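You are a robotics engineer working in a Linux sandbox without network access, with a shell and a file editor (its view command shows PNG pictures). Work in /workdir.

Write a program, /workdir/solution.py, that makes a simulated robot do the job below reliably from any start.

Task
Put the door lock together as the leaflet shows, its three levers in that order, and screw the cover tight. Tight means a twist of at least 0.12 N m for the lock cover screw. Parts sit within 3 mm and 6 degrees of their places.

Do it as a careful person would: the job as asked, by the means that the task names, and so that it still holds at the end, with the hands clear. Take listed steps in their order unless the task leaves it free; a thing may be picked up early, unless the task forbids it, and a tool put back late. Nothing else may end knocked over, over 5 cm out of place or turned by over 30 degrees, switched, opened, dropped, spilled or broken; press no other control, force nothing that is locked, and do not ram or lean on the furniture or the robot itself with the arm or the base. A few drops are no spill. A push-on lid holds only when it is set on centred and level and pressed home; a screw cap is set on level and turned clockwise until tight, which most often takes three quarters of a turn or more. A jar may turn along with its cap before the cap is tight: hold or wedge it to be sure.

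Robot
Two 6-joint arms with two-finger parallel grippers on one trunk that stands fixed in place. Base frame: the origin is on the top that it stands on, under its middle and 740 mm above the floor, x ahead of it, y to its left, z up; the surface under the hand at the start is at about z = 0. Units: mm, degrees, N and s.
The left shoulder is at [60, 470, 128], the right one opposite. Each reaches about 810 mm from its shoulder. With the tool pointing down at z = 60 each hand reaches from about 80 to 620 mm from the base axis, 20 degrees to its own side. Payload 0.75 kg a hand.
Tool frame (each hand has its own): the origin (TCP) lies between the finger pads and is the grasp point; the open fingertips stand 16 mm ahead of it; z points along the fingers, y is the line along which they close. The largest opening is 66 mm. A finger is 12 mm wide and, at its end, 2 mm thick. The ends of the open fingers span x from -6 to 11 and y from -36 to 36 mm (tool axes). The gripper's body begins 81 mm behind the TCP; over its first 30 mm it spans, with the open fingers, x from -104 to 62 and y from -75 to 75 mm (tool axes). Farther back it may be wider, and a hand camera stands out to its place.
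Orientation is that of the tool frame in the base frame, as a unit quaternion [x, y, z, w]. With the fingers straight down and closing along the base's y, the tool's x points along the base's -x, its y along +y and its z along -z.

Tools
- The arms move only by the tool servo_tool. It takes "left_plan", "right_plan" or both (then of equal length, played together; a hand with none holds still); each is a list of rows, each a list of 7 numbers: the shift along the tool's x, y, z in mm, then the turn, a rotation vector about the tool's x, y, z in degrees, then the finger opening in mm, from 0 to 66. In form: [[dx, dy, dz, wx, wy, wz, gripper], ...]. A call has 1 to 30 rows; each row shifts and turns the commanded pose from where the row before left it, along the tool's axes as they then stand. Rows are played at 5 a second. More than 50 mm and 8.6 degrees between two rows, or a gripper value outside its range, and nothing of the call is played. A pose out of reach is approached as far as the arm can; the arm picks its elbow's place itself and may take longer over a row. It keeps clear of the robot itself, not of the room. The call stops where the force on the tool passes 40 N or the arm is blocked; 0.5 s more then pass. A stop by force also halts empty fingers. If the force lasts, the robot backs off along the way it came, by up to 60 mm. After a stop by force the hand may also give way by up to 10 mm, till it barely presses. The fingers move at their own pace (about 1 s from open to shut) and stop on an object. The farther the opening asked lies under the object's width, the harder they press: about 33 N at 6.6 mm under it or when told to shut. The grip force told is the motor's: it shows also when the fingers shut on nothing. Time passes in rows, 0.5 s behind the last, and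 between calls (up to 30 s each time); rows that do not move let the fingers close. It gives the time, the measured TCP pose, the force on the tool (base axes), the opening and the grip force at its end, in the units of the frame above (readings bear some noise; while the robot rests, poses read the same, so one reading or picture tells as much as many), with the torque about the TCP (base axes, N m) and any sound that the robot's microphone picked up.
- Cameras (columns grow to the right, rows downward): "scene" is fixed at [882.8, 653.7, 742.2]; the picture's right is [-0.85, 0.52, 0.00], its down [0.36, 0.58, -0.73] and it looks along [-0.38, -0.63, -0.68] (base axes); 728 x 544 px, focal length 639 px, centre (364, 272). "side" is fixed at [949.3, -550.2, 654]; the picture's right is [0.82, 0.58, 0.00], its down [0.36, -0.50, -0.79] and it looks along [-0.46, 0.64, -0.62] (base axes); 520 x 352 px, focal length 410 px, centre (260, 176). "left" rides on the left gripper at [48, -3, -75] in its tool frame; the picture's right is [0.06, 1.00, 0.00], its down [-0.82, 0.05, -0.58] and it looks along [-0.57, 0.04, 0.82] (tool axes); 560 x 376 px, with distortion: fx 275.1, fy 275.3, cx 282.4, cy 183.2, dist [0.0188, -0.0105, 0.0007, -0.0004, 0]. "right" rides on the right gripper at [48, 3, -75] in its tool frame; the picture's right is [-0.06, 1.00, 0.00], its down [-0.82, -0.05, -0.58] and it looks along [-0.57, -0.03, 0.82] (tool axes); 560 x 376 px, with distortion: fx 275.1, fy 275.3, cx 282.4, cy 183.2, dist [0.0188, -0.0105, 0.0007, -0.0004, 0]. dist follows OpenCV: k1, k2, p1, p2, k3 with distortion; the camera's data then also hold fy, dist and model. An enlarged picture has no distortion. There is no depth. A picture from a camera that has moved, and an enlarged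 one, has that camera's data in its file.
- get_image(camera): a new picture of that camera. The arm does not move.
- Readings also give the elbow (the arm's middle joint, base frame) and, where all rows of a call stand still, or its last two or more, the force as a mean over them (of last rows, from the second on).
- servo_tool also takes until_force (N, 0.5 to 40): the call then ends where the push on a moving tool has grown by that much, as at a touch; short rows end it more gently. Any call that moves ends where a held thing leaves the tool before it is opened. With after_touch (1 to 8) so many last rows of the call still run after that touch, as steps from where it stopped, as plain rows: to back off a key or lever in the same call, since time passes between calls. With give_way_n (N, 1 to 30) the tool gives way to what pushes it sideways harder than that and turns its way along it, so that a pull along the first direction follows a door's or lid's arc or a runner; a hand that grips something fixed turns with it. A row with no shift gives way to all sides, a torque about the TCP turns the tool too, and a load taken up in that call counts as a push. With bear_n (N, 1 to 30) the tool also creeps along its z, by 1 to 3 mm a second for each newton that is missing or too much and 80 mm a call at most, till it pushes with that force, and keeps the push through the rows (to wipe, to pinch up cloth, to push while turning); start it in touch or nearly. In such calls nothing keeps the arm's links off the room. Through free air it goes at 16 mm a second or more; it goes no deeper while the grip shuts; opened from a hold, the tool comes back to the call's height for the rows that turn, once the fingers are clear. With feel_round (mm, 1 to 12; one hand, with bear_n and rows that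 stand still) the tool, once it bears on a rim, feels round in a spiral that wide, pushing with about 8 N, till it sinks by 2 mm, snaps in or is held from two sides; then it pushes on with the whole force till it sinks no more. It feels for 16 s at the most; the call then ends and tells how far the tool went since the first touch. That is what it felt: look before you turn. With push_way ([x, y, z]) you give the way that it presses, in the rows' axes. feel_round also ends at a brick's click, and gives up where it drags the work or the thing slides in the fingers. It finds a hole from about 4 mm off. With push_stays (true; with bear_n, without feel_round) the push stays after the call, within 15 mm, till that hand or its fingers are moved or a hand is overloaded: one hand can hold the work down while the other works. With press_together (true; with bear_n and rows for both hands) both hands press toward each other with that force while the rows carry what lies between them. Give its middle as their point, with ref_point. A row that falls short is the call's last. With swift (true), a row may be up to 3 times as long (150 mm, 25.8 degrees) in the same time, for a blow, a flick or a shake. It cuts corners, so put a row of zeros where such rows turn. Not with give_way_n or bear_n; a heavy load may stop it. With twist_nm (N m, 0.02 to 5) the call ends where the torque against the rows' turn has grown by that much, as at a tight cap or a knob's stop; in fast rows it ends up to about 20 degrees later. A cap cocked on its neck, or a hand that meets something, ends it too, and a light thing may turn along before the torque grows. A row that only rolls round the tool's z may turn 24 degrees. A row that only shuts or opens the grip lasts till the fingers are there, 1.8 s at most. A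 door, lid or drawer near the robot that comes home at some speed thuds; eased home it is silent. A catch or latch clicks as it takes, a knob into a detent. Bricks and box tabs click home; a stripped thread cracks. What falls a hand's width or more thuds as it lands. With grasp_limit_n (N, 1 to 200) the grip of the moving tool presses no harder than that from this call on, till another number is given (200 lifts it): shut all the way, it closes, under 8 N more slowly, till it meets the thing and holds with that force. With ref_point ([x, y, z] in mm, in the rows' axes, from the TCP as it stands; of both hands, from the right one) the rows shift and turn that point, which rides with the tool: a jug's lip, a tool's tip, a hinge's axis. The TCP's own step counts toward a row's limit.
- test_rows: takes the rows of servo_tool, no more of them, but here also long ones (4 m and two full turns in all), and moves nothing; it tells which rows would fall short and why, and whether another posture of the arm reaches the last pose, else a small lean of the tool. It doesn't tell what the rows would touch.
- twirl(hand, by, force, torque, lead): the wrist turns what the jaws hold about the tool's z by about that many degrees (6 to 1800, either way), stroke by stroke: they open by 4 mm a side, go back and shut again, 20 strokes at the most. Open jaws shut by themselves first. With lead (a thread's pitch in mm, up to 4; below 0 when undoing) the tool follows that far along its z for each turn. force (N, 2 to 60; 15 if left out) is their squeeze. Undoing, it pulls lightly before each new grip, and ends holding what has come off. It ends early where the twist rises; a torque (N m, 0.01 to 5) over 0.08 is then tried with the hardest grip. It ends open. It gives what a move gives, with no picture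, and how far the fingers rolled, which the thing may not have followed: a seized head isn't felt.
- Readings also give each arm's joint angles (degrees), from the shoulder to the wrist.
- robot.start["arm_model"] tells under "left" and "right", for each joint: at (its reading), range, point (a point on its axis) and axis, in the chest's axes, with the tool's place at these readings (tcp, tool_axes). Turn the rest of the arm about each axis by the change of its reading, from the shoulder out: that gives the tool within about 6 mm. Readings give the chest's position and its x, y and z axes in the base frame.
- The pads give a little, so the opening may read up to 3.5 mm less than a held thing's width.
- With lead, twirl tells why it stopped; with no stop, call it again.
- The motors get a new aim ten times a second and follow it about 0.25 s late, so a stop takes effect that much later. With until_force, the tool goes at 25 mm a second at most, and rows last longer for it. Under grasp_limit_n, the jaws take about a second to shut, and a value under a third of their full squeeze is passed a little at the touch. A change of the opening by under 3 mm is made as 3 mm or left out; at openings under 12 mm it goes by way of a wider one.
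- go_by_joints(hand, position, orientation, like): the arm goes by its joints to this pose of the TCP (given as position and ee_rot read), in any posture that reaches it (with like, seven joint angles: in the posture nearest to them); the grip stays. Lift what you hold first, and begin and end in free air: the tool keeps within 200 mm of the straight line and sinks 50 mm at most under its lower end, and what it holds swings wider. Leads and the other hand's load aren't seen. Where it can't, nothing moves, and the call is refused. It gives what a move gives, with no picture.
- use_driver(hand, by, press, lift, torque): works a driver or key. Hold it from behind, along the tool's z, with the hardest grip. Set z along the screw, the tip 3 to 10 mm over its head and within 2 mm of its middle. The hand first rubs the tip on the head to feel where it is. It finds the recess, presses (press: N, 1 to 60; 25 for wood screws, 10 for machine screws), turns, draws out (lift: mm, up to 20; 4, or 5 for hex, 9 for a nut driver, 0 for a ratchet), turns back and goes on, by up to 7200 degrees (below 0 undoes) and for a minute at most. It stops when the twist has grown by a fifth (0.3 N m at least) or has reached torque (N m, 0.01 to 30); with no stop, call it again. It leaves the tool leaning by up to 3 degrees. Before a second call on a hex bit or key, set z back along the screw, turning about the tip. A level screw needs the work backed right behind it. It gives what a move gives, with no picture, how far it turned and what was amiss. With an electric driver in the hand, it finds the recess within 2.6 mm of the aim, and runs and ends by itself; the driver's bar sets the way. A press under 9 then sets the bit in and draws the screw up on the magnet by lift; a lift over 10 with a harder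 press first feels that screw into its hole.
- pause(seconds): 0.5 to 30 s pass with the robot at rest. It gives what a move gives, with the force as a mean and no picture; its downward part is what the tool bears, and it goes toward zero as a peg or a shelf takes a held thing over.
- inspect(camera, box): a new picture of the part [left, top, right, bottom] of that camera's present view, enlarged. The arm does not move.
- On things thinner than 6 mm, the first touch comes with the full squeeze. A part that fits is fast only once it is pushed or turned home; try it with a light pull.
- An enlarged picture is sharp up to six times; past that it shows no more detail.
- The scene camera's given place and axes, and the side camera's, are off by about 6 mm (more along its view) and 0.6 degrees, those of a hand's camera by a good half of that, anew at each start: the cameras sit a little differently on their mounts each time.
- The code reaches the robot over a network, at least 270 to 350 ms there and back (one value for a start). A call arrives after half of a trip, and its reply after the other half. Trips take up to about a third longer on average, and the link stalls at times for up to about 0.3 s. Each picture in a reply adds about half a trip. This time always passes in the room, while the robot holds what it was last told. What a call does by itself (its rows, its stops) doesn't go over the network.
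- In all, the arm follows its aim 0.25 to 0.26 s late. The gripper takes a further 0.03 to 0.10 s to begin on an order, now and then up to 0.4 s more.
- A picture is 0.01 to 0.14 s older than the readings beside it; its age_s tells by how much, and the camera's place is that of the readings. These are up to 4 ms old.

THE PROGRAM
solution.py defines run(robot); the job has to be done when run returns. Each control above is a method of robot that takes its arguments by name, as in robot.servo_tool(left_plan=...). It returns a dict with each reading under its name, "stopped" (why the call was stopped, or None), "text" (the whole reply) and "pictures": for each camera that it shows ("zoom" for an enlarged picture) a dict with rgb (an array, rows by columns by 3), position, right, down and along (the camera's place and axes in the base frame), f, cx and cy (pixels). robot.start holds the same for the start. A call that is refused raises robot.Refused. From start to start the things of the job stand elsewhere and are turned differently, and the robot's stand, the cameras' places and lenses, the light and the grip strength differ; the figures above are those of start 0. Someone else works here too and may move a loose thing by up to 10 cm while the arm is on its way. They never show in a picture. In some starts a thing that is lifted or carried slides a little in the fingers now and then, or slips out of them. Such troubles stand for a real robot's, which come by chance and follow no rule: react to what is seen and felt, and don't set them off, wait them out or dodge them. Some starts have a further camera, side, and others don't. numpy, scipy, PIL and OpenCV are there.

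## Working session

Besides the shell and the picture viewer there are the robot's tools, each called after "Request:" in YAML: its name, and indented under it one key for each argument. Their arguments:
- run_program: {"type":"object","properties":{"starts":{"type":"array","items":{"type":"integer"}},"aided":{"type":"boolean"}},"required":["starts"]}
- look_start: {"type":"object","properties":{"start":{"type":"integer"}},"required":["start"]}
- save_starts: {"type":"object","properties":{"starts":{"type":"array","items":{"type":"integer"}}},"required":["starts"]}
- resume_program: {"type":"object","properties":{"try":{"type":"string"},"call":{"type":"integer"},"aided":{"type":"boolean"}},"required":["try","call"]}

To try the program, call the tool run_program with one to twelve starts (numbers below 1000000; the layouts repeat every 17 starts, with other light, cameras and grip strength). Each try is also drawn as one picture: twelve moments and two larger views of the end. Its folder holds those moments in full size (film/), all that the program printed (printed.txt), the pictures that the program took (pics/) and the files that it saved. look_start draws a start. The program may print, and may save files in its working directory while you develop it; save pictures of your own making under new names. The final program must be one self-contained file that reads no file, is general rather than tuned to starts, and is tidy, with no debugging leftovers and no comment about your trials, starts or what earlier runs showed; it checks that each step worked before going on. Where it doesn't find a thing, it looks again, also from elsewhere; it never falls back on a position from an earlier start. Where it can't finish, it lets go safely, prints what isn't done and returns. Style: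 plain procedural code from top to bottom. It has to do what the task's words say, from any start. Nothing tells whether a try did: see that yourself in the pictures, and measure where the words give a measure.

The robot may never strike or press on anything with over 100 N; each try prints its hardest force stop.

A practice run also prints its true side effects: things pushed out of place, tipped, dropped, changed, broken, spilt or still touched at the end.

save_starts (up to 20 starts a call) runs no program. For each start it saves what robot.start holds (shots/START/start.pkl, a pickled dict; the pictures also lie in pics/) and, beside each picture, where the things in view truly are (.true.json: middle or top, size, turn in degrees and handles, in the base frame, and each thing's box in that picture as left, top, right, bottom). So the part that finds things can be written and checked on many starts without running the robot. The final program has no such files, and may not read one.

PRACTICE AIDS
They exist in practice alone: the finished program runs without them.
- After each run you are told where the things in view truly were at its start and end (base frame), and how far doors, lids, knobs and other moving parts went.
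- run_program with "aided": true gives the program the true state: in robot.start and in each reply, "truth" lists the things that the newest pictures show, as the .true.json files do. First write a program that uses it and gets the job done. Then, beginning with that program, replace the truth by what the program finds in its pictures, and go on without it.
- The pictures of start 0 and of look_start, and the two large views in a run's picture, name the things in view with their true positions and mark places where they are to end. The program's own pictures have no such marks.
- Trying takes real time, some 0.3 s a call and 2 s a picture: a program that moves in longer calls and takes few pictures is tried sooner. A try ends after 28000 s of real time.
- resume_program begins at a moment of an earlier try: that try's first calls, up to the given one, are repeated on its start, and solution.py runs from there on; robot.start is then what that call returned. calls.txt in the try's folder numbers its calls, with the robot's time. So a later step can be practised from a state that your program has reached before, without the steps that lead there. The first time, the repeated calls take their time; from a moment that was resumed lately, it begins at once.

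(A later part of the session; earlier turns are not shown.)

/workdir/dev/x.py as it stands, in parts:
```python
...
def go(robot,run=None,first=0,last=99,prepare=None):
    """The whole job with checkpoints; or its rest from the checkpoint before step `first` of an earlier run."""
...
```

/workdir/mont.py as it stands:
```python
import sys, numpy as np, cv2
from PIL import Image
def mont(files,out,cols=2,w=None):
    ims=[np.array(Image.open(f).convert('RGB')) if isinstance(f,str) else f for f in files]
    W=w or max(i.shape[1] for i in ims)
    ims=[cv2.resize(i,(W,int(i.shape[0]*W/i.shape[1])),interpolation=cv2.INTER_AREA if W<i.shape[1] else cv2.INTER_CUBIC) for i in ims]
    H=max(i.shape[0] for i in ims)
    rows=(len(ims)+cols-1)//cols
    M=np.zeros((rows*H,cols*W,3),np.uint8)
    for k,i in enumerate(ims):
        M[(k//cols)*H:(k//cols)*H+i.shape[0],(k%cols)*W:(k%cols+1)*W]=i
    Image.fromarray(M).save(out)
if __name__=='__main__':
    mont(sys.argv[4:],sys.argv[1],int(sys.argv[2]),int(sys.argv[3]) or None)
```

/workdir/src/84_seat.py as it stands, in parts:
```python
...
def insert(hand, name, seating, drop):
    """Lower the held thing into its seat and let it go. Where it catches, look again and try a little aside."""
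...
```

```bash
cd /workdir; cat src/88_drive.py src/90_run.py
```

```text
# ---------------------------------------------------------------- turning the screws

LEAD, HOME = 0.8, 36.2    # the thread's pitch, and the height of a screw's foot when its head bears on the cover
TWIST = 0.22              # N m read at the wrist: the 0.12 asked for, and the most that the wrist's own friction adds


def hole_of(screw, height=0.0):
    """The point this high above the cover, on the screw's axis."""
    return apply(place("case"), (*SEATS[screw][:2, 3], WALL + 2.6 + height))


def standing(screw):
    """The gap between a screw's head and the cover."""
    return (inv(place("case")) @ place(screw))[2, 3] - HOME


def over_hole(hand, screw, height, roll, tool):
    """The hand with the tool, a frame that rides on it, upright over the screw's hole."""
    return facing_pose(hand, hole_of(screw, height), 0, roll) @ swing(tool[:3, 2], -UP) @ shift(*-tool[:3, 3])


def free_rolls(hand, screw, tool):
    """The first and last roll of the longest clockwise stroke for which the hand has reach and room."""
    def free(roll):
        T = over_hole(hand, screw, 0, roll, tool)
        return bool(effort(hand, T) < np.inf and room(gripper(34), T, partner(hand)) > 15)
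    runs = [list(rolls) for good, rolls in itertools.groupby(range(155, -156, -10), free) if good]
    rolls = max(runs, key=len, default=[0])
    if rolls[0] - rolls[-1] < 60:
        raise Trouble("the %s hand has no room to turn the %s" % (hand, screw))
    return rolls[0], rolls[-1]


def bring_holes(hand, screws):
    """Move the case if the hand cannot hold the driver upright over these screws with ease."""
    if max(effort(hand, facing_pose(hand, hole_of(screw, 75), 0, 0)) for screw in screws) > 2.2:
        bring_case(hand, screws)


def turn_wrist(hand, degrees):
    send(hand, [command[hand] + (0, 0, 0, 0, 0, degrees * k / 14) for k in range(1, 15)], degrees=23)


def run_down(hand, screw):
    """Spin a screw that stands in its hole down to the cover with the fingertips."""
    pinch, left = shift(-2.5, 0, 0) @ DOWN, standing(screw) / LEAD * 360 + 60
    make_way_for(hand)
    first, last = free_rolls(hand, screw, pinch)
    travel(hand, over_hole(hand, screw, 30, first, pinch), 18)
    insist(hand, "cover", 0.42, adrift("cover", 2, 2))
    glide(hand, over_hole(hand, screw, 13, first, pinch), 8)
    settle(hand, over_hole(hand, screw, 12, first, pinch), 1.5, 2)
    while left > 0:
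        insist(hand, "cover", 0.42)
        settle(hand, over_hole(hand, screw, max(0.7, standing(screw) / 2), first, pinch), 0.9, 0.7, 1, 12)
        if not 6 < set_fingers(hand, 0) < 10.5:
            break
        stroke = min(first - last, left + 30)
        sunk, left = np.clip(standing(screw), 0, LEAD * stroke / 370), left - 0.97 * stroke
        believe(screw, shift(*SEATS[screw][:2, 3], HOME + standing(screw) - sunk), (0.2, 0.2, 1, 1, 1, 1), on="case")
        loosen("case", (2.5, 2.5, 0, 0, 0, 1.5))
        turn_wrist(hand, stroke)
        set_fingers(hand, 17)
        turn_wrist(hand, -stroke)
    let_go(hand, 17)
    review(hand, screw)


def engage(hand, screw, roll):
    """Set the driver's tip into the recess of the screw's head."""
    def goal(height):
        return over_hole(hand, screw, standing(screw) + 4.1 + height, roll, state["driver"])
    travel(hand, goal(24))
    for height in (12, 3, 3, 3, 3):
        check_load(hand, "driver")
        insist(hand, "cover", 0.42, adrift("cover", 1, 1))
        look_from_afar("driver", "cover")
        settle(hand, goal(height), 1, 1.5, 0.8)
        if height == 3:
            if settle(hand, goal(-0.8), 1, 0.9, 1, 6, free=False):
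                return
            glide(hand, goal(7), 5, free=False)
    raise Trouble("the driver does not find the recess of the %s" % screw)


def draw_out(hand):
    """Ease the twist off the driver and lift it; a tip that still binds would take the case along."""
    relax(hand)
    start = place("driver")
    for back in (3, 6, 1, 9):
        eased = start @ rz(back) @ inv(state["driver"])
        glide(hand, eased, 5, free=False)
        pull = -glide(hand, shift(0, 0, 7) @ eased, 3, free=False)[hand + "_contact_force"][2]
        if pull < 8 and gap(eased, tip(hand))[2] > 3:
            break
    glide(hand, shift(0, 0, 24) @ eased, 5, free=False)


def drive(hand, screw):
    """Press the driver into the screw's head and turn it in small steps. Gives the twist that it then bears."""
    call_witness(hand, hole_of(screw))
    first, last = free_rolls(hand, screw, state["driver"])
    first, twists = min(first, last + 220), [0.0]
    engage(hand, screw, first)
    for down, degrees in [(2.4, 0)] * 3 + [(0, 8)] * ((first - last) // 8):
        off = (hole_of(screw) - place("driver")[:3, 3])[:2]
        if norm(off) > 9 or np.mean(twists[-2:]) > 0.28 or min(twists[-5:]) > TWIST:
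            break
        aim = shift(*0.7 * off, -down) @ links(hand, command[hand])[2] @ state["driver"] @ rz(-degrees) @ inv(state["driver"])
        twists.append(-tip(hand)[:3, 2] @ send(hand, [solve(hand, aim)])[hand + "_wrist_torque"])
    loosen("case", (2, 2, 0, 0, 0, 3))
    draw_out(hand)
    return np.mean(twists[-2:])
# ---------------------------------------------------------------- the job


def hand_for(name):
    if name not in state:
        return "left" if name in ("cover", "driver", *SCREWS) else "right"
    return nearer_hand((2 * place(name) + place("case"))[:3, 3] / 3)


def choose_grip(hand, name, spot):
    """The best grip on a thing, and what each grip would cost from the next time that it is put down."""
    plans = [seat_costs(hand, name)]
    grip = best_grip(hand, name, GRIPS[name], plans[0])
    while grip["cost"] > len(plans) * TOLL + 1.5 and len(plans) < 4:
        plans.append(detour_costs(hand, name, spot, plans[-1]))
        grip = best_grip(hand, name, GRIPS[name], plans[-1])
    return grip, plans[-2:][0]


def shift_about(hand, name, fumbles):
    """Get a thing that offers no proper grip to lie better: take the case away from it, pinch it anyhow, or rake it."""
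    T = place(name)
    if name not in now["hemmed"] and apart(MODELS[name], T, MODELS["case"], place("case"), 50) < 50 and not over("case", T[:3, 3]):
        now["fumbles"][name] = fumbles
        return now["hemmed"].add(name)
    grip = dict(best_grip(hand, name, rough_grips(name), 0), least=0.8)
    if grip["cost"] == np.inf or fumbles % 2:
        rake(hand, name)
    pick(hand, name, grip)
    set_aside(hand, name)


def bring_in(hand, name):
    """Pick a thing up and seat it; where no grip serves for both, put it down so that it lies better."""
    look_over(place(name)[:3, 3], hand=hand)
    look_at_furniture(hand, place(name)[:3, 3], 40)
    examine(hand, name)
    if judge(name):
        return
    spot, fumbles = free_spot(hand, name), now["fumbles"].get(name, 0)
    grip, later = choose_grip(hand, name, spot)
    now["fumbles"][name] = fumbles + 1
    if grip["cost"] == np.inf or fumbles % 4 > 1:
        return shift_about(hand, name, fumbles)
    pick(hand, name, grip)
    cost, seating, drop = seat_plan(hand, name, seatings(name))
    detour, T = put_plan(hand, name, spot, later) if cost > TOLL else (np.inf, None)
    if detour < cost:
        put_down(hand, name, T)
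    elif cost == np.inf:
        raise Trouble("the %s cannot be seated as it lies in the fingers" % name)
    else:
        insert(hand, name, seating, drop)
        review(hand, name)


def fit_part(name):
    locate("case")
    locate(name)
    if not seated(name):
        hand = hand_for(name)
        bring_case(hand, [other for other in PARTS[PARTS.index(name):] if hand_for(other) == hand])
        if name != "cover" or over("case", place(name)[:3, 3]) or check_inside():
            bring_in(hand, name)
    return seated(name)


def check_inside():
    """Before the cover hides them, see that the parts which nothing holds down are still in their seats."""
    doubtful = [name for name in ("latch", "follower", "spring", LEVERS[-1]) if seated(name)]
    for distance, lean in ((230, 0), (170, 32)):
        if doubtful:
            hand = look_over(place("case")[:3, 3] + 30 * UP, distance, lean)
            insist(hand, "case", 0.42, adrift("case", 2, 2))
            doubtful = [name for name in doubtful if not (look_at(hand, name, 0.42, adrift(name, 1, 3)) and judge(name))]
    now["missed"].update({name: place(name)[:3, 3] for name in doubtful})
    return all(map(fit_part, PARTS[:7]))


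def fit_screw(name):
    if not (fit_part("cover") and fit_part(name)):
        return False
    if standing(name) > 0.5:
        hand = hand_for("driver")
        bring_holes(hand, [name])
        run_down(hand, name)
    return seated(name) and standing(name) < 0.5


def stow_driver():
    """Have the driver stand in its block."""
    if "driver" in now["missed"]:
        now["missed"]["tool board"] = place("tool board")[:3, 3]
        locate("tool board")
        block = (place("tool board") @ SEATS["driver"])[:3, 3]
        if find_in_seat("driver", look_over(block + 50 * UP), block):
            del now["missed"]["driver"]
    locate("driver")
    if not seated("driver"):
        bring_in(nearer_hand(place("driver")[:3, 3]), "driver")
    return seated("driver")


def tighten_screws():
    """Fetch the driver, give each screw its twist and put the driver back."""
    if not (all(map(fit_screw, SCREWS)) and stow_driver()):
        return False
    hand = hand_for("driver")
    bring_holes(hand, SCREWS)
    make_way_for(hand)
    grip = best_grip(hand, "driver", GRIPS["driver"], FROM_BEHIND)
    if grip["cost"] == np.inf:
        miss("driver", "offers the %s hand no grip" % hand)
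    pick(hand, "driver", grip)
    for screw in SCREWS * 4:
        if screw not in now["tight"] and drive(hand, screw) >= TWIST:
            now["tight"].add(screw)
    recover()
    return len(now["tight"]) == len(SCREWS)


def recover():
    """Set down what a hand still holds and bring both hands clear."""
    for hand in HANDS:
        load = load_of(hand)
        if load and width_of(hand) < 0.5:
            now["missed"][load] = place(load)[:3, 3]
            forget(load)
        elif load:
            glide(hand, shift(0, 0, max(75 - corners_of(load)[:, 2].min(), 0)) @ tip(hand), 8, free=False)
            set_aside(hand, load)
        if not load_of(hand) and room(gripper(width_of(hand)), tip(hand), surroundings()) < 15:
            let_go(hand, max(width_of(hand) + 6, opening[hand]))


def set_aside(hand, name):
    """Put the driver into its block, and anything else down on a free spot in any way that the hand can."""
    if name == "driver" and seat_plan(hand, name, SEATS[name][None])[0] < np.inf:
        now["witnesses"].discard(other_hand(hand))
        insert(hand, name, SEATS[name], 0)
        return review(hand, name)
    spot = free_spot(hand, name)
    T = put_plan(hand, name, spot, np.zeros(len(GRIPS[name][0])))[1]
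    if T is None:
        T = spot @ on_bench(name, frame(place(name)[:3, :3]))
        T = shift(0, 0, max(2 - apply(T @ inv(state[name]), gripper(width_of(hand))["corners"])[:, 2].min(), 0)) @ T
    put_down(hand, name, T)


def withdraw():
    for hand in HANDS:
        park(hand)
    return True


def persist(step, *arguments, tries=20, seconds=1200):
    """Repeat a step until it tells that its work is done. Gives None then, else the reason for its failure."""
    reason, end = "it did not come right", now["reading"]["time_s"] + seconds
    while tries and now["reading"]["time_s"] < end:
        tries -= 1
        try:
            recover()
            if step(*arguments):
                return None
        except Exception as trouble:
            reason = trouble
    return reason


STEPS = [("finding the parts", survey), *[("fitting the " + name, fit_part, name) for name in PARTS[:8]],
         *[("fitting the " + name, fit_screw, name) for name in SCREWS],
         ("tightening the screws", tighten_screws), ("putting the driver back", stow_driver)]


def run(robot):
    wake(robot)
    for k, (_, step, *arguments) in enumerate(STEPS):
        reason = persist(step, *arguments)
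        if reason:
            print("Not done: %s (%s)." % ("; ".join(title for title, *_ in STEPS[k:]), reason))
            break
    if persist(withdraw, tries=4):
        print("Not done: bringing the hands clear.")
```

```bash
cd /workdir; grep -v "saw\|settle\|search\|sink" runs/032_start7/log.txt | cut -c1-200 | head -150
```

```text
 595.5 ==== 7 fitting the copper lever real 0
 595.5 CHECKPOINT 7 call 398 cpu 1
 595.5 LOCATE copper lever [438. -64.  90.]
 600.3   observe #1 case right True 
 600.3   observe #2 parts board right True 
 613.3   observe #3 case right True 
 613.3   observe #4 parts board right True 
 707.8   observe #5 parts board right True 
 719.8   observe #6 parts board right True 
 732.7   observe #7 parts board right True 
 745.1   observe #8 parts board right True 
 757.8   observe #9 case right True 
 757.8   observe #10 parts board right True 
 778.4   observe #11 case left True 
 778.4   observe #12 tool board left True 
 800.0   observe #13 parts board right True 
 831.9   observe #14 tool board left True 
 844.9   observe #15 tool board left True 
 858.6   observe #16 tool board left True 
 871.4   observe #17 tool board left False share 0.30 len 486
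 871.4   observe #18 tool board left True 
 871.4 !! locate the copper lever is nowhere to be seen
 871.4 !! fit_part the copper lever is nowhere to be seen
 871.4 LOCATE copper lever [438. -64.  90.]
 890.2   observe #19 case right True 
 890.2   observe #20 parts board right True 
 904.2   observe #21 case right True 
 904.2   observe #22 parts board right True 
 919.9 ENTER #23 copper lever scene [407.42   2.02  54.11 141.49 141.79]
 984.7   observe #24 case right True 
 984.7   observe #25 copper lever right False share 0.26 len 1435
 984.7 !! examine the copper lever is not where it was
 984.7 !! bring_in the copper lever is not where it was
 984.7 !! fit_part the copper lever is not where it was
 984.7 LOCATE copper lever [407.43   2.03  54.11]
 996.3   observe #26 case left True 
 996.3   observe #27 copper lever left True 
1008.6   observe #28 case right True 
1008.6   observe #29 copper lever right True 
1008.6 best_grip right copper lever  4.72 w 20.2 25 lean 7 [-17.86  -0.    -0.85]
1008.6 best_grip right copper lever  4.72 w 20.2 25 lean 7 [-17.86  -0.    -0.85]
1020.1   observe #30 copper lever right True 
1022.5   observe #31 copper lever right True 
1028.5   grasp right [407.61   1.61  39.3 ] F [0.6 1.1 3. ] M [-0.03  0.14 -0.01] w 18.6 32.0 None
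1030.5   observe #32 copper lever right True 
1030.5 seat_plan copper lever cost 0.72 drop 4.5 lean 21
1032.8   observe #33 copper lever right True 
1032.8   observe #34 case right True 
1032.8   at seat copper lever [ 2.47 -0.11 25.83 -0.93  0.06  0.12] ('TRUE', [2.3, -0.2, 25.5], 'tilt', 1)
1035.8   observe #35 copper lever right True 
1035.8   observe #36 case right True 
1035.8   at seat copper lever [-0.1   1.17 20.06 -0.69  0.2   0.09] ('TRUE', [0.2, 1.7, 20.5], 'tilt', 1)
1048.9   observe #37 copper lever right True 
1048.9   observe #38 case right True 
1048.9   at seat copper lever [-0.09  0.6   2.61  0.1  -0.43 -0.4 ] ('TRUE', [0.3, 0.7, 2.5], 'tilt', 2)
1057.3   observe #39 case right True 
1057.3   observe #40 copper lever right True 
1057.3 REVIEW copper lever True [-0.92 -0.07  1.65 -0.21  0.24 -0.53]
1064.8 ==== END None real 517 cpu 206
```

```bash
cd /workdir; grep -v "saw\|settle\|search\|sink" runs/031_start7/log.txt | cut -c1-200 | head -30; head -5 runs/031_start7/calls.txt; head -5 runs/032_start7/calls.txt; grep -n "^41[0-9]\|^42[0-9]" runs/029_start7/calls.txt | cut -c1-150; python mont.py m1.png 3 520 runs/032_start7/v001.jpg runs/032_start7/v003.jpg runs/032_start7/v009.jpg runs/032_start7/v023.jpg runs/032_start7/v025.jpg runs/032_start7/v027.jpg
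```

```text
 594.8 ==== 7 fitting the copper lever real 0
 594.8 CHECKPOINT 7 call 398 cpu 2
 594.8 LOCATE copper lever [438. -64.  90.]
 598.9   observe #1 case right True 
 598.9   observe #2 parts board right True 
 598.9 ENTER #3 copper lever right [ 469.02 -111.97    1.83  175.02    1.91]
 598.9 best_grip left case  13.11 w 3 18 lean 20 [ 71.5  -28.63  36.24]
 598.9 best_grip right case  0.93 w 3 12 lean 10 [-31.22  45.5   33.11]
 598.9 DRAG right case [382.8  -23.94 177.16] -> [ 392.8     0.06 -170.84] 2
 617.5   observe #4 case right True 
 621.2   observe #5 case right True 
 626.0   grasp right [411.57 -71.09  33.99] F [-3.3 -3.9  1.6] M [ 0.03  0.03 -0.03] w 2.9 32.3 None
 628.1    drag step [19.46 25.65 11.52] case [ 393.4    -5.01 -171.34] F [-10.3 -11.4   3.3]
 628.1   observe #6 case scene True 
 633.8   observe #7 case right True 
 633.8 DRAGGED [ 393.37   -5.62 -170.43]
 633.8   observe #8 case scene True 
 633.8   observe #9 parts board scene True 
 633.8   observe #10 case side True 
 633.8   observe #11 parts board side True 
 644.1   observe #12 parts board right True 
 644.1   observe #13 copper lever right True 
 644.1 ENTER #14 copper lever right [ 469.55 -111.71    3.68  174.96  179.84]
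 644.1 best_grip right copper lever  inf
 644.1 best_grip right copper lever  inf
 644.1 best_grip right copper lever  inf
 644.1 best_grip right copper lever  inf
 644.1 best_grip left case  9.57 w 3 18 lean 20 [ 71.5  -28.63  36.24]
 644.1 best_grip right case  0.87 w 3 12 lean 10 [-1.22 45.5  33.11]
 644.1 DRAG right case [ 393.33   -5.62 -170.51] -> [ 403.33   30.38 -164.51] 3
1 4.2 s servo_tool
2 5.3 s servo_tool
3 5.6 s inspect
4 7.6 s servo_tool
5 7.9 s inspect
1 4.2 s servo_tool
2 5.3 s servo_tool
3 5.6 s inspect
4 7.6 s servo_tool
5 7.9 s inspect
410:410 587.2 s servo_tool
411:411 588.4 s servo_tool
412:412 590.5 s servo_tool
413:413 590.9 s inspect
414:414 594.8 s servo_tool
415:415 599.0 s servo_tool
416:416 599.4 s inspect
417:417 600.1 s inspect
418:418 600.8 s inspect
419:419 601.3 s inspect
420:420 603.5 s servo_tool
421:421 603.8 s inspect
422:422 604.6 s inspect
423:423 605.2 s inspect
424:424 610.4 s servo_tool
425:425 610.7 s inspect
426:426 611.4 s inspect
427:427 612.0 s inspect
428:428 612.5 s inspect
429:429 614.6 s servo_tool
```

View /workdir/m1.png

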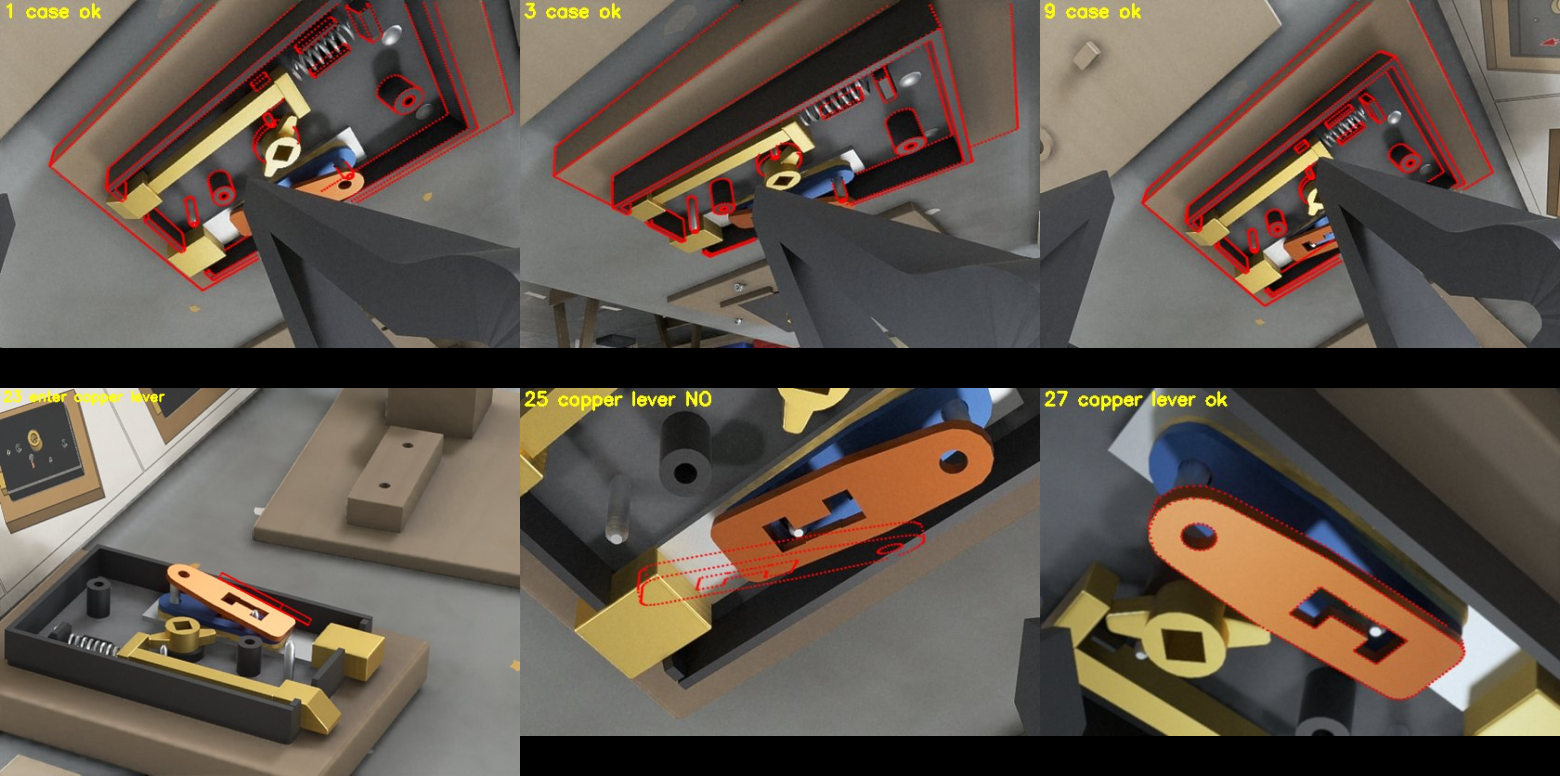

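```bash
cd /workdir; for d in runs/029_* runs/028_*; do echo -n "$d: "; ls $d/pics | grep -c "000_side"; done; for i in $(seq 0 16); do echo -n "$i:$(ls shots/$i/pics 2>/dev/null| grep -c side.png) "; done; cat > solution.py <<'E'
import sys; sys.path.insert(0,'/workdir/dev')
from x import *
def run(robot): go(robot)
E
df -h /workdir | tail -1; du -sh runs
```

```text
runs/029_start10: 2
runs/029_start11: 2
runs/029_start12: 2
runs/029_start13: 2
runs/029_start14: 2
runs/029_start15: 2
runs/029_start16: 2
runs/029_start4: 2
runs/029_start5: 2
runs/029_start7: 2
runs/029_start8: 2
runs/029_start9: 2
runs/028_start0: 2
runs/028_start1: 2
runs/028_start13: 2
runs/028_start2: 2
runs/028_start3: 2
runs/028_start4: 2
runs/028_start5: 2
runs/028_start6: 2
0:1 1:1 2:1 3:1 4:1 5:1 6:1 7:1 8:1 9:1 10:1 11:1 12:1 13:1 14:1 15:1 16:1 /dev/vda        252G  7.6G   74G  10% /
6.1G	runs
```

Request:
save_starts:
  starts: [170,171,172,173,174,176,177,178,181,182,183,185,5003,70011,123456,654321,900001,333333]

```text
shots/170: start.pkl, pics/000_scene.true.json, pics/000_right.true.json, pics/000_left.true.json, pics/000_side.true.json
shots/171: start.pkl, pics/000_scene.true.json, pics/000_right.true.json, pics/000_left.true.json, pics/000_side.true.json
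shots/172: start.pkl, pics/000_scene.true.json, pics/000_right.true.json, pics/000_left.true.json, pics/000_side.true.json
shots/173: start.pkl, pics/000_scene.true.json, pics/000_right.true.json, pics/000_left.true.json, pics/000_side.true.json
shots/174: start.pkl, pics/000_scene.true.json, pics/000_right.true.json, pics/000_left.true.json, pics/000_side.true.json
shots/176: start.pkl, pics/000_scene.true.json, pics/000_right.true.json, pics/000_left.true.json, pics/000_side.true.json
shots/177: start.pkl, pics/000_scene.true.json, pics/000_right.true.json, pics/000_left.true.json, pics/000_side.true.json
shots/178: start.pkl, pics/000_scene.true.json, pics/000_right.true.json, pics/000_left.true.json, pics/000_side.true.json
shots/181: start.pkl, pics/000_scene.true.json, pics/000_right.true.json, pics/000_left.true.json, pics/000_side.true.json
shots/182: start.pkl, pics/000_scene.true.json, pics/000_right.true.json, pics/000_left.true.json, pics/000_side.true.json
shots/183: start.pkl, pics/000_scene.true.json, pics/000_right.true.json, pics/000_left.true.json, pics/000_side.true.json
shots/185: start.pkl, pics/000_scene.true.json, pics/000_right.true.json, pics/000_left.true.json, pics/000_side.true.json
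shots/5003: start.pkl, pics/000_scene.true.json, pics/000_right.true.json, pics/000_left.true.json, pics/000_side.true.json
shots/70011: start.pkl, pics/000_scene.true.json, pics/000_right.true.json, pics/000_left.true.json, pics/000_side.true.json
shots/123456: start.pkl, pics/000_scene.true.json, pics/000_right.true.json, pics/000_left.true.json, pics/000_side.true.json
shots/654321: start.pkl, pics/000_scene.true.json, pics/000_right.true.json, pics/000_left.true.json, pics/000_side.true.json
shots/900001: start.pkl, pics/000_scene.true.json, pics/000_right.true.json, pics/000_left.true.json, pics/000_side.true.json
shots/333333: start.pkl, pics/000_scene.true.json, pics/000_right.true.json, pics/000_left.true.json, pics/000_side.true.json
```

```bash
cd /workdir; for i in $(ls shots | sort -n); do echo -n "$i:$(ls shots/$i/pics 2>/dev/null| grep -c side.png) "; done
```

```text
0:1 1:1 2:1 3:1 4:1 5:1 6:1 7:1 8:1 9:1 10:1 11:1 12:1 13:1 14:1 15:1 16:1 170:1 171:1 172:1 173:1 174:1 176:1 177:1 178:1 181:1 182:1 183:1 185:1 5003:1 70011:1 123456:1 333333:1 654321:1 900001:1 
```

```bash
cd /workdir; cat > solution.py <<'E'
import sys,os; sys.path.insert(0,'/workdir/dev')
from x import *
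def run(robot):
    if int(os.getcwd().split('start')[-1]) in (170,173,176,182): del robot.start['pictures']['side']
    go(robot)
E
cat dev/rec.py; cat dev/sum.sh; cat dev/load.py | head -30; cp -r src src_033
```

```text
"""Development only: records all calls of a try, and loads them again with their pictures."""
import pickle,glob,os,time
import numpy as np
class Rec:
    def __init__(s,robot):
        s._r=robot; s.start=robot.start; s.Refused=robot.Refused; s._f=open('log.pkl','wb'); s._put('start',{},robot.start); s.tag=None; s.n=0
    def _put(s,name,k,r):
        r=dict(r); r['pictures']={c:{a:b for a,b in p.items() if a!='rgb'} for c,p in r.get('pictures',{}).items()}
        pickle.dump((name,k,r,getattr(s,'tag',None) if name!='start' else None),s._f); s._f.flush()
    def __getattr__(s,name):
        if name.startswith('_'): raise AttributeError(name)
        def call(**k):
            s.n+=1; r=getattr(s._r,name)(**k); s._put(name,k,r); return r
        return call
def load(d):
    L=[]
    with open(d+'/log.pkl','rb') as f:
        while True:
            try: L.append(pickle.load(f))
            except (EOFError,pickle.UnpicklingError): break
    files=sorted(glob.glob(d+'/pics/*.png'),key=lambda f:int(os.path.basename(f).split('_')[0]))
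    for n,k,r,t in L:
        for c,p in r['pictures'].items():
            f=[x for x in files if x.endswith('_'+c+'.png')]
            if f: p['file']=f[0]; files.remove(f[0])
    return L
def rgb(p):
    from PIL import Image
    if 'rgb' not in p: p['rgb']=np.array(Image.open(p['file']).convert('RGB'))
    return p
#!/bin/bash
# sum.sh run : one line per step, with troubles
for d in /workdir/runs/$1*; do echo "## $(basename $d)"; grep -E '====|!! (fit_part|fit_screw|recover|survey|check_inside|drive|bring_in)|GAVE|CRASH|LOCATE|PUT DOWN|REVIEW.*False|DRAGGED|DRIVE' $d/log.txt | awk '!(/!!/ && $1==p){print} {p=(/!!/?$1:"")}' | sed -e 's/np.float64//g; s/  */ /g; s/\.0\([],]\)/\1/g; s/fitting the //; s/==== /=/; s/ real [0-9]*$//; s/^ *//; s/^\([0-9]*\)\.[0-9]/\1/' | cut -c1-${2:-70} | tr '\n' '|'; echo; done
"""Development only: runs the source pieces in one namespace."""
import glob,sys,os
sys.path.insert(0,'/workdir/dev'); sys.path.insert(0,'/workdir')
for _f in sorted(glob.glob('/workdir/'+os.environ.get('SRC','src')+'/*.py')): exec(compile(open(_f).read(),_f,'exec'))
from PIL import Image
from mont import mont
import rec
np.set_printoptions(precision=2,suppress=True,linewidth=170)
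def draw(view,items,k=1,others=(),im=None,crop=None):
    im=cv2.resize(view['rgb'],None,fx=k,fy=k,interpolation=cv2.INTER_CUBIC) if im is None else im
    allp=[]
    for n,(m,T) in enumerate(items):
        s=showing(m,T,view,others); px=(project(view,apply(T,m['points'][s]))+.5)*k-.5; allp.append(px)
        for p in px: cv2.circle(im,(int(p[0]*16),int(p[1]*16)),10,[(255,0,0),(0,255,0),(0,255,255),(255,0,255)][n%4],-1,cv2.LINE_AA,4)
    if crop and len(np.vstack(allp)):
        p=np.vstack(allp); c=(p.min(0)+p.max(0))/2; s=max((p.max(0)-p.min(0))*[1,1.33])/2+crop
        im=cv2.getRectSubPix(im,(int(2*s),int(1.5*s)),tuple(map(float,c)))
    return im
def ortho(view,T,z,xr,yr,k,grid=10):
    xs=np.arange(xr[0],xr[1],1/k); ys=np.arange(yr[1],yr[0],-1/k); X,Y=np.meshgrid(xs,ys)
    px=project(view,apply(T,np.stack([X,Y,0*X+z],-1))).astype(np.float32)
    im=cv2.remap(view['rgb'],px[...,0],px[...,1],cv2.INTER_CUBIC)
    im=(255*(im/255.)**.7).astype(np.uint8)
    for x in np.arange(np.ceil(xr[0]/grid)*grid,xr[1],grid):
        cv2.putText(im,'%d'%x,(int((x-xr[0])*k)-8,12),0,.4,(255,0,0),1)
        for y in np.arange(np.ceil(yr[0]/grid)*grid,yr[1],grid):
            cv2.drawMarker(im,(int(round((x-xr[0])*k)),int(round((yr[1]-y)*k))),(255,0,0),0,5,1)
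    for y in np.arange(np.ceil(yr[0]/grid)*grid,yr[1],grid): cv2.putText(im,'%d'%y,(0,int((yr[1]-y)*k)+4),0,.4,(255,0,0),1)
    return im
def truth_pose(t): return shift(t['centre'][0],t['centre'][1],0)@rz(t['yaw'])
```

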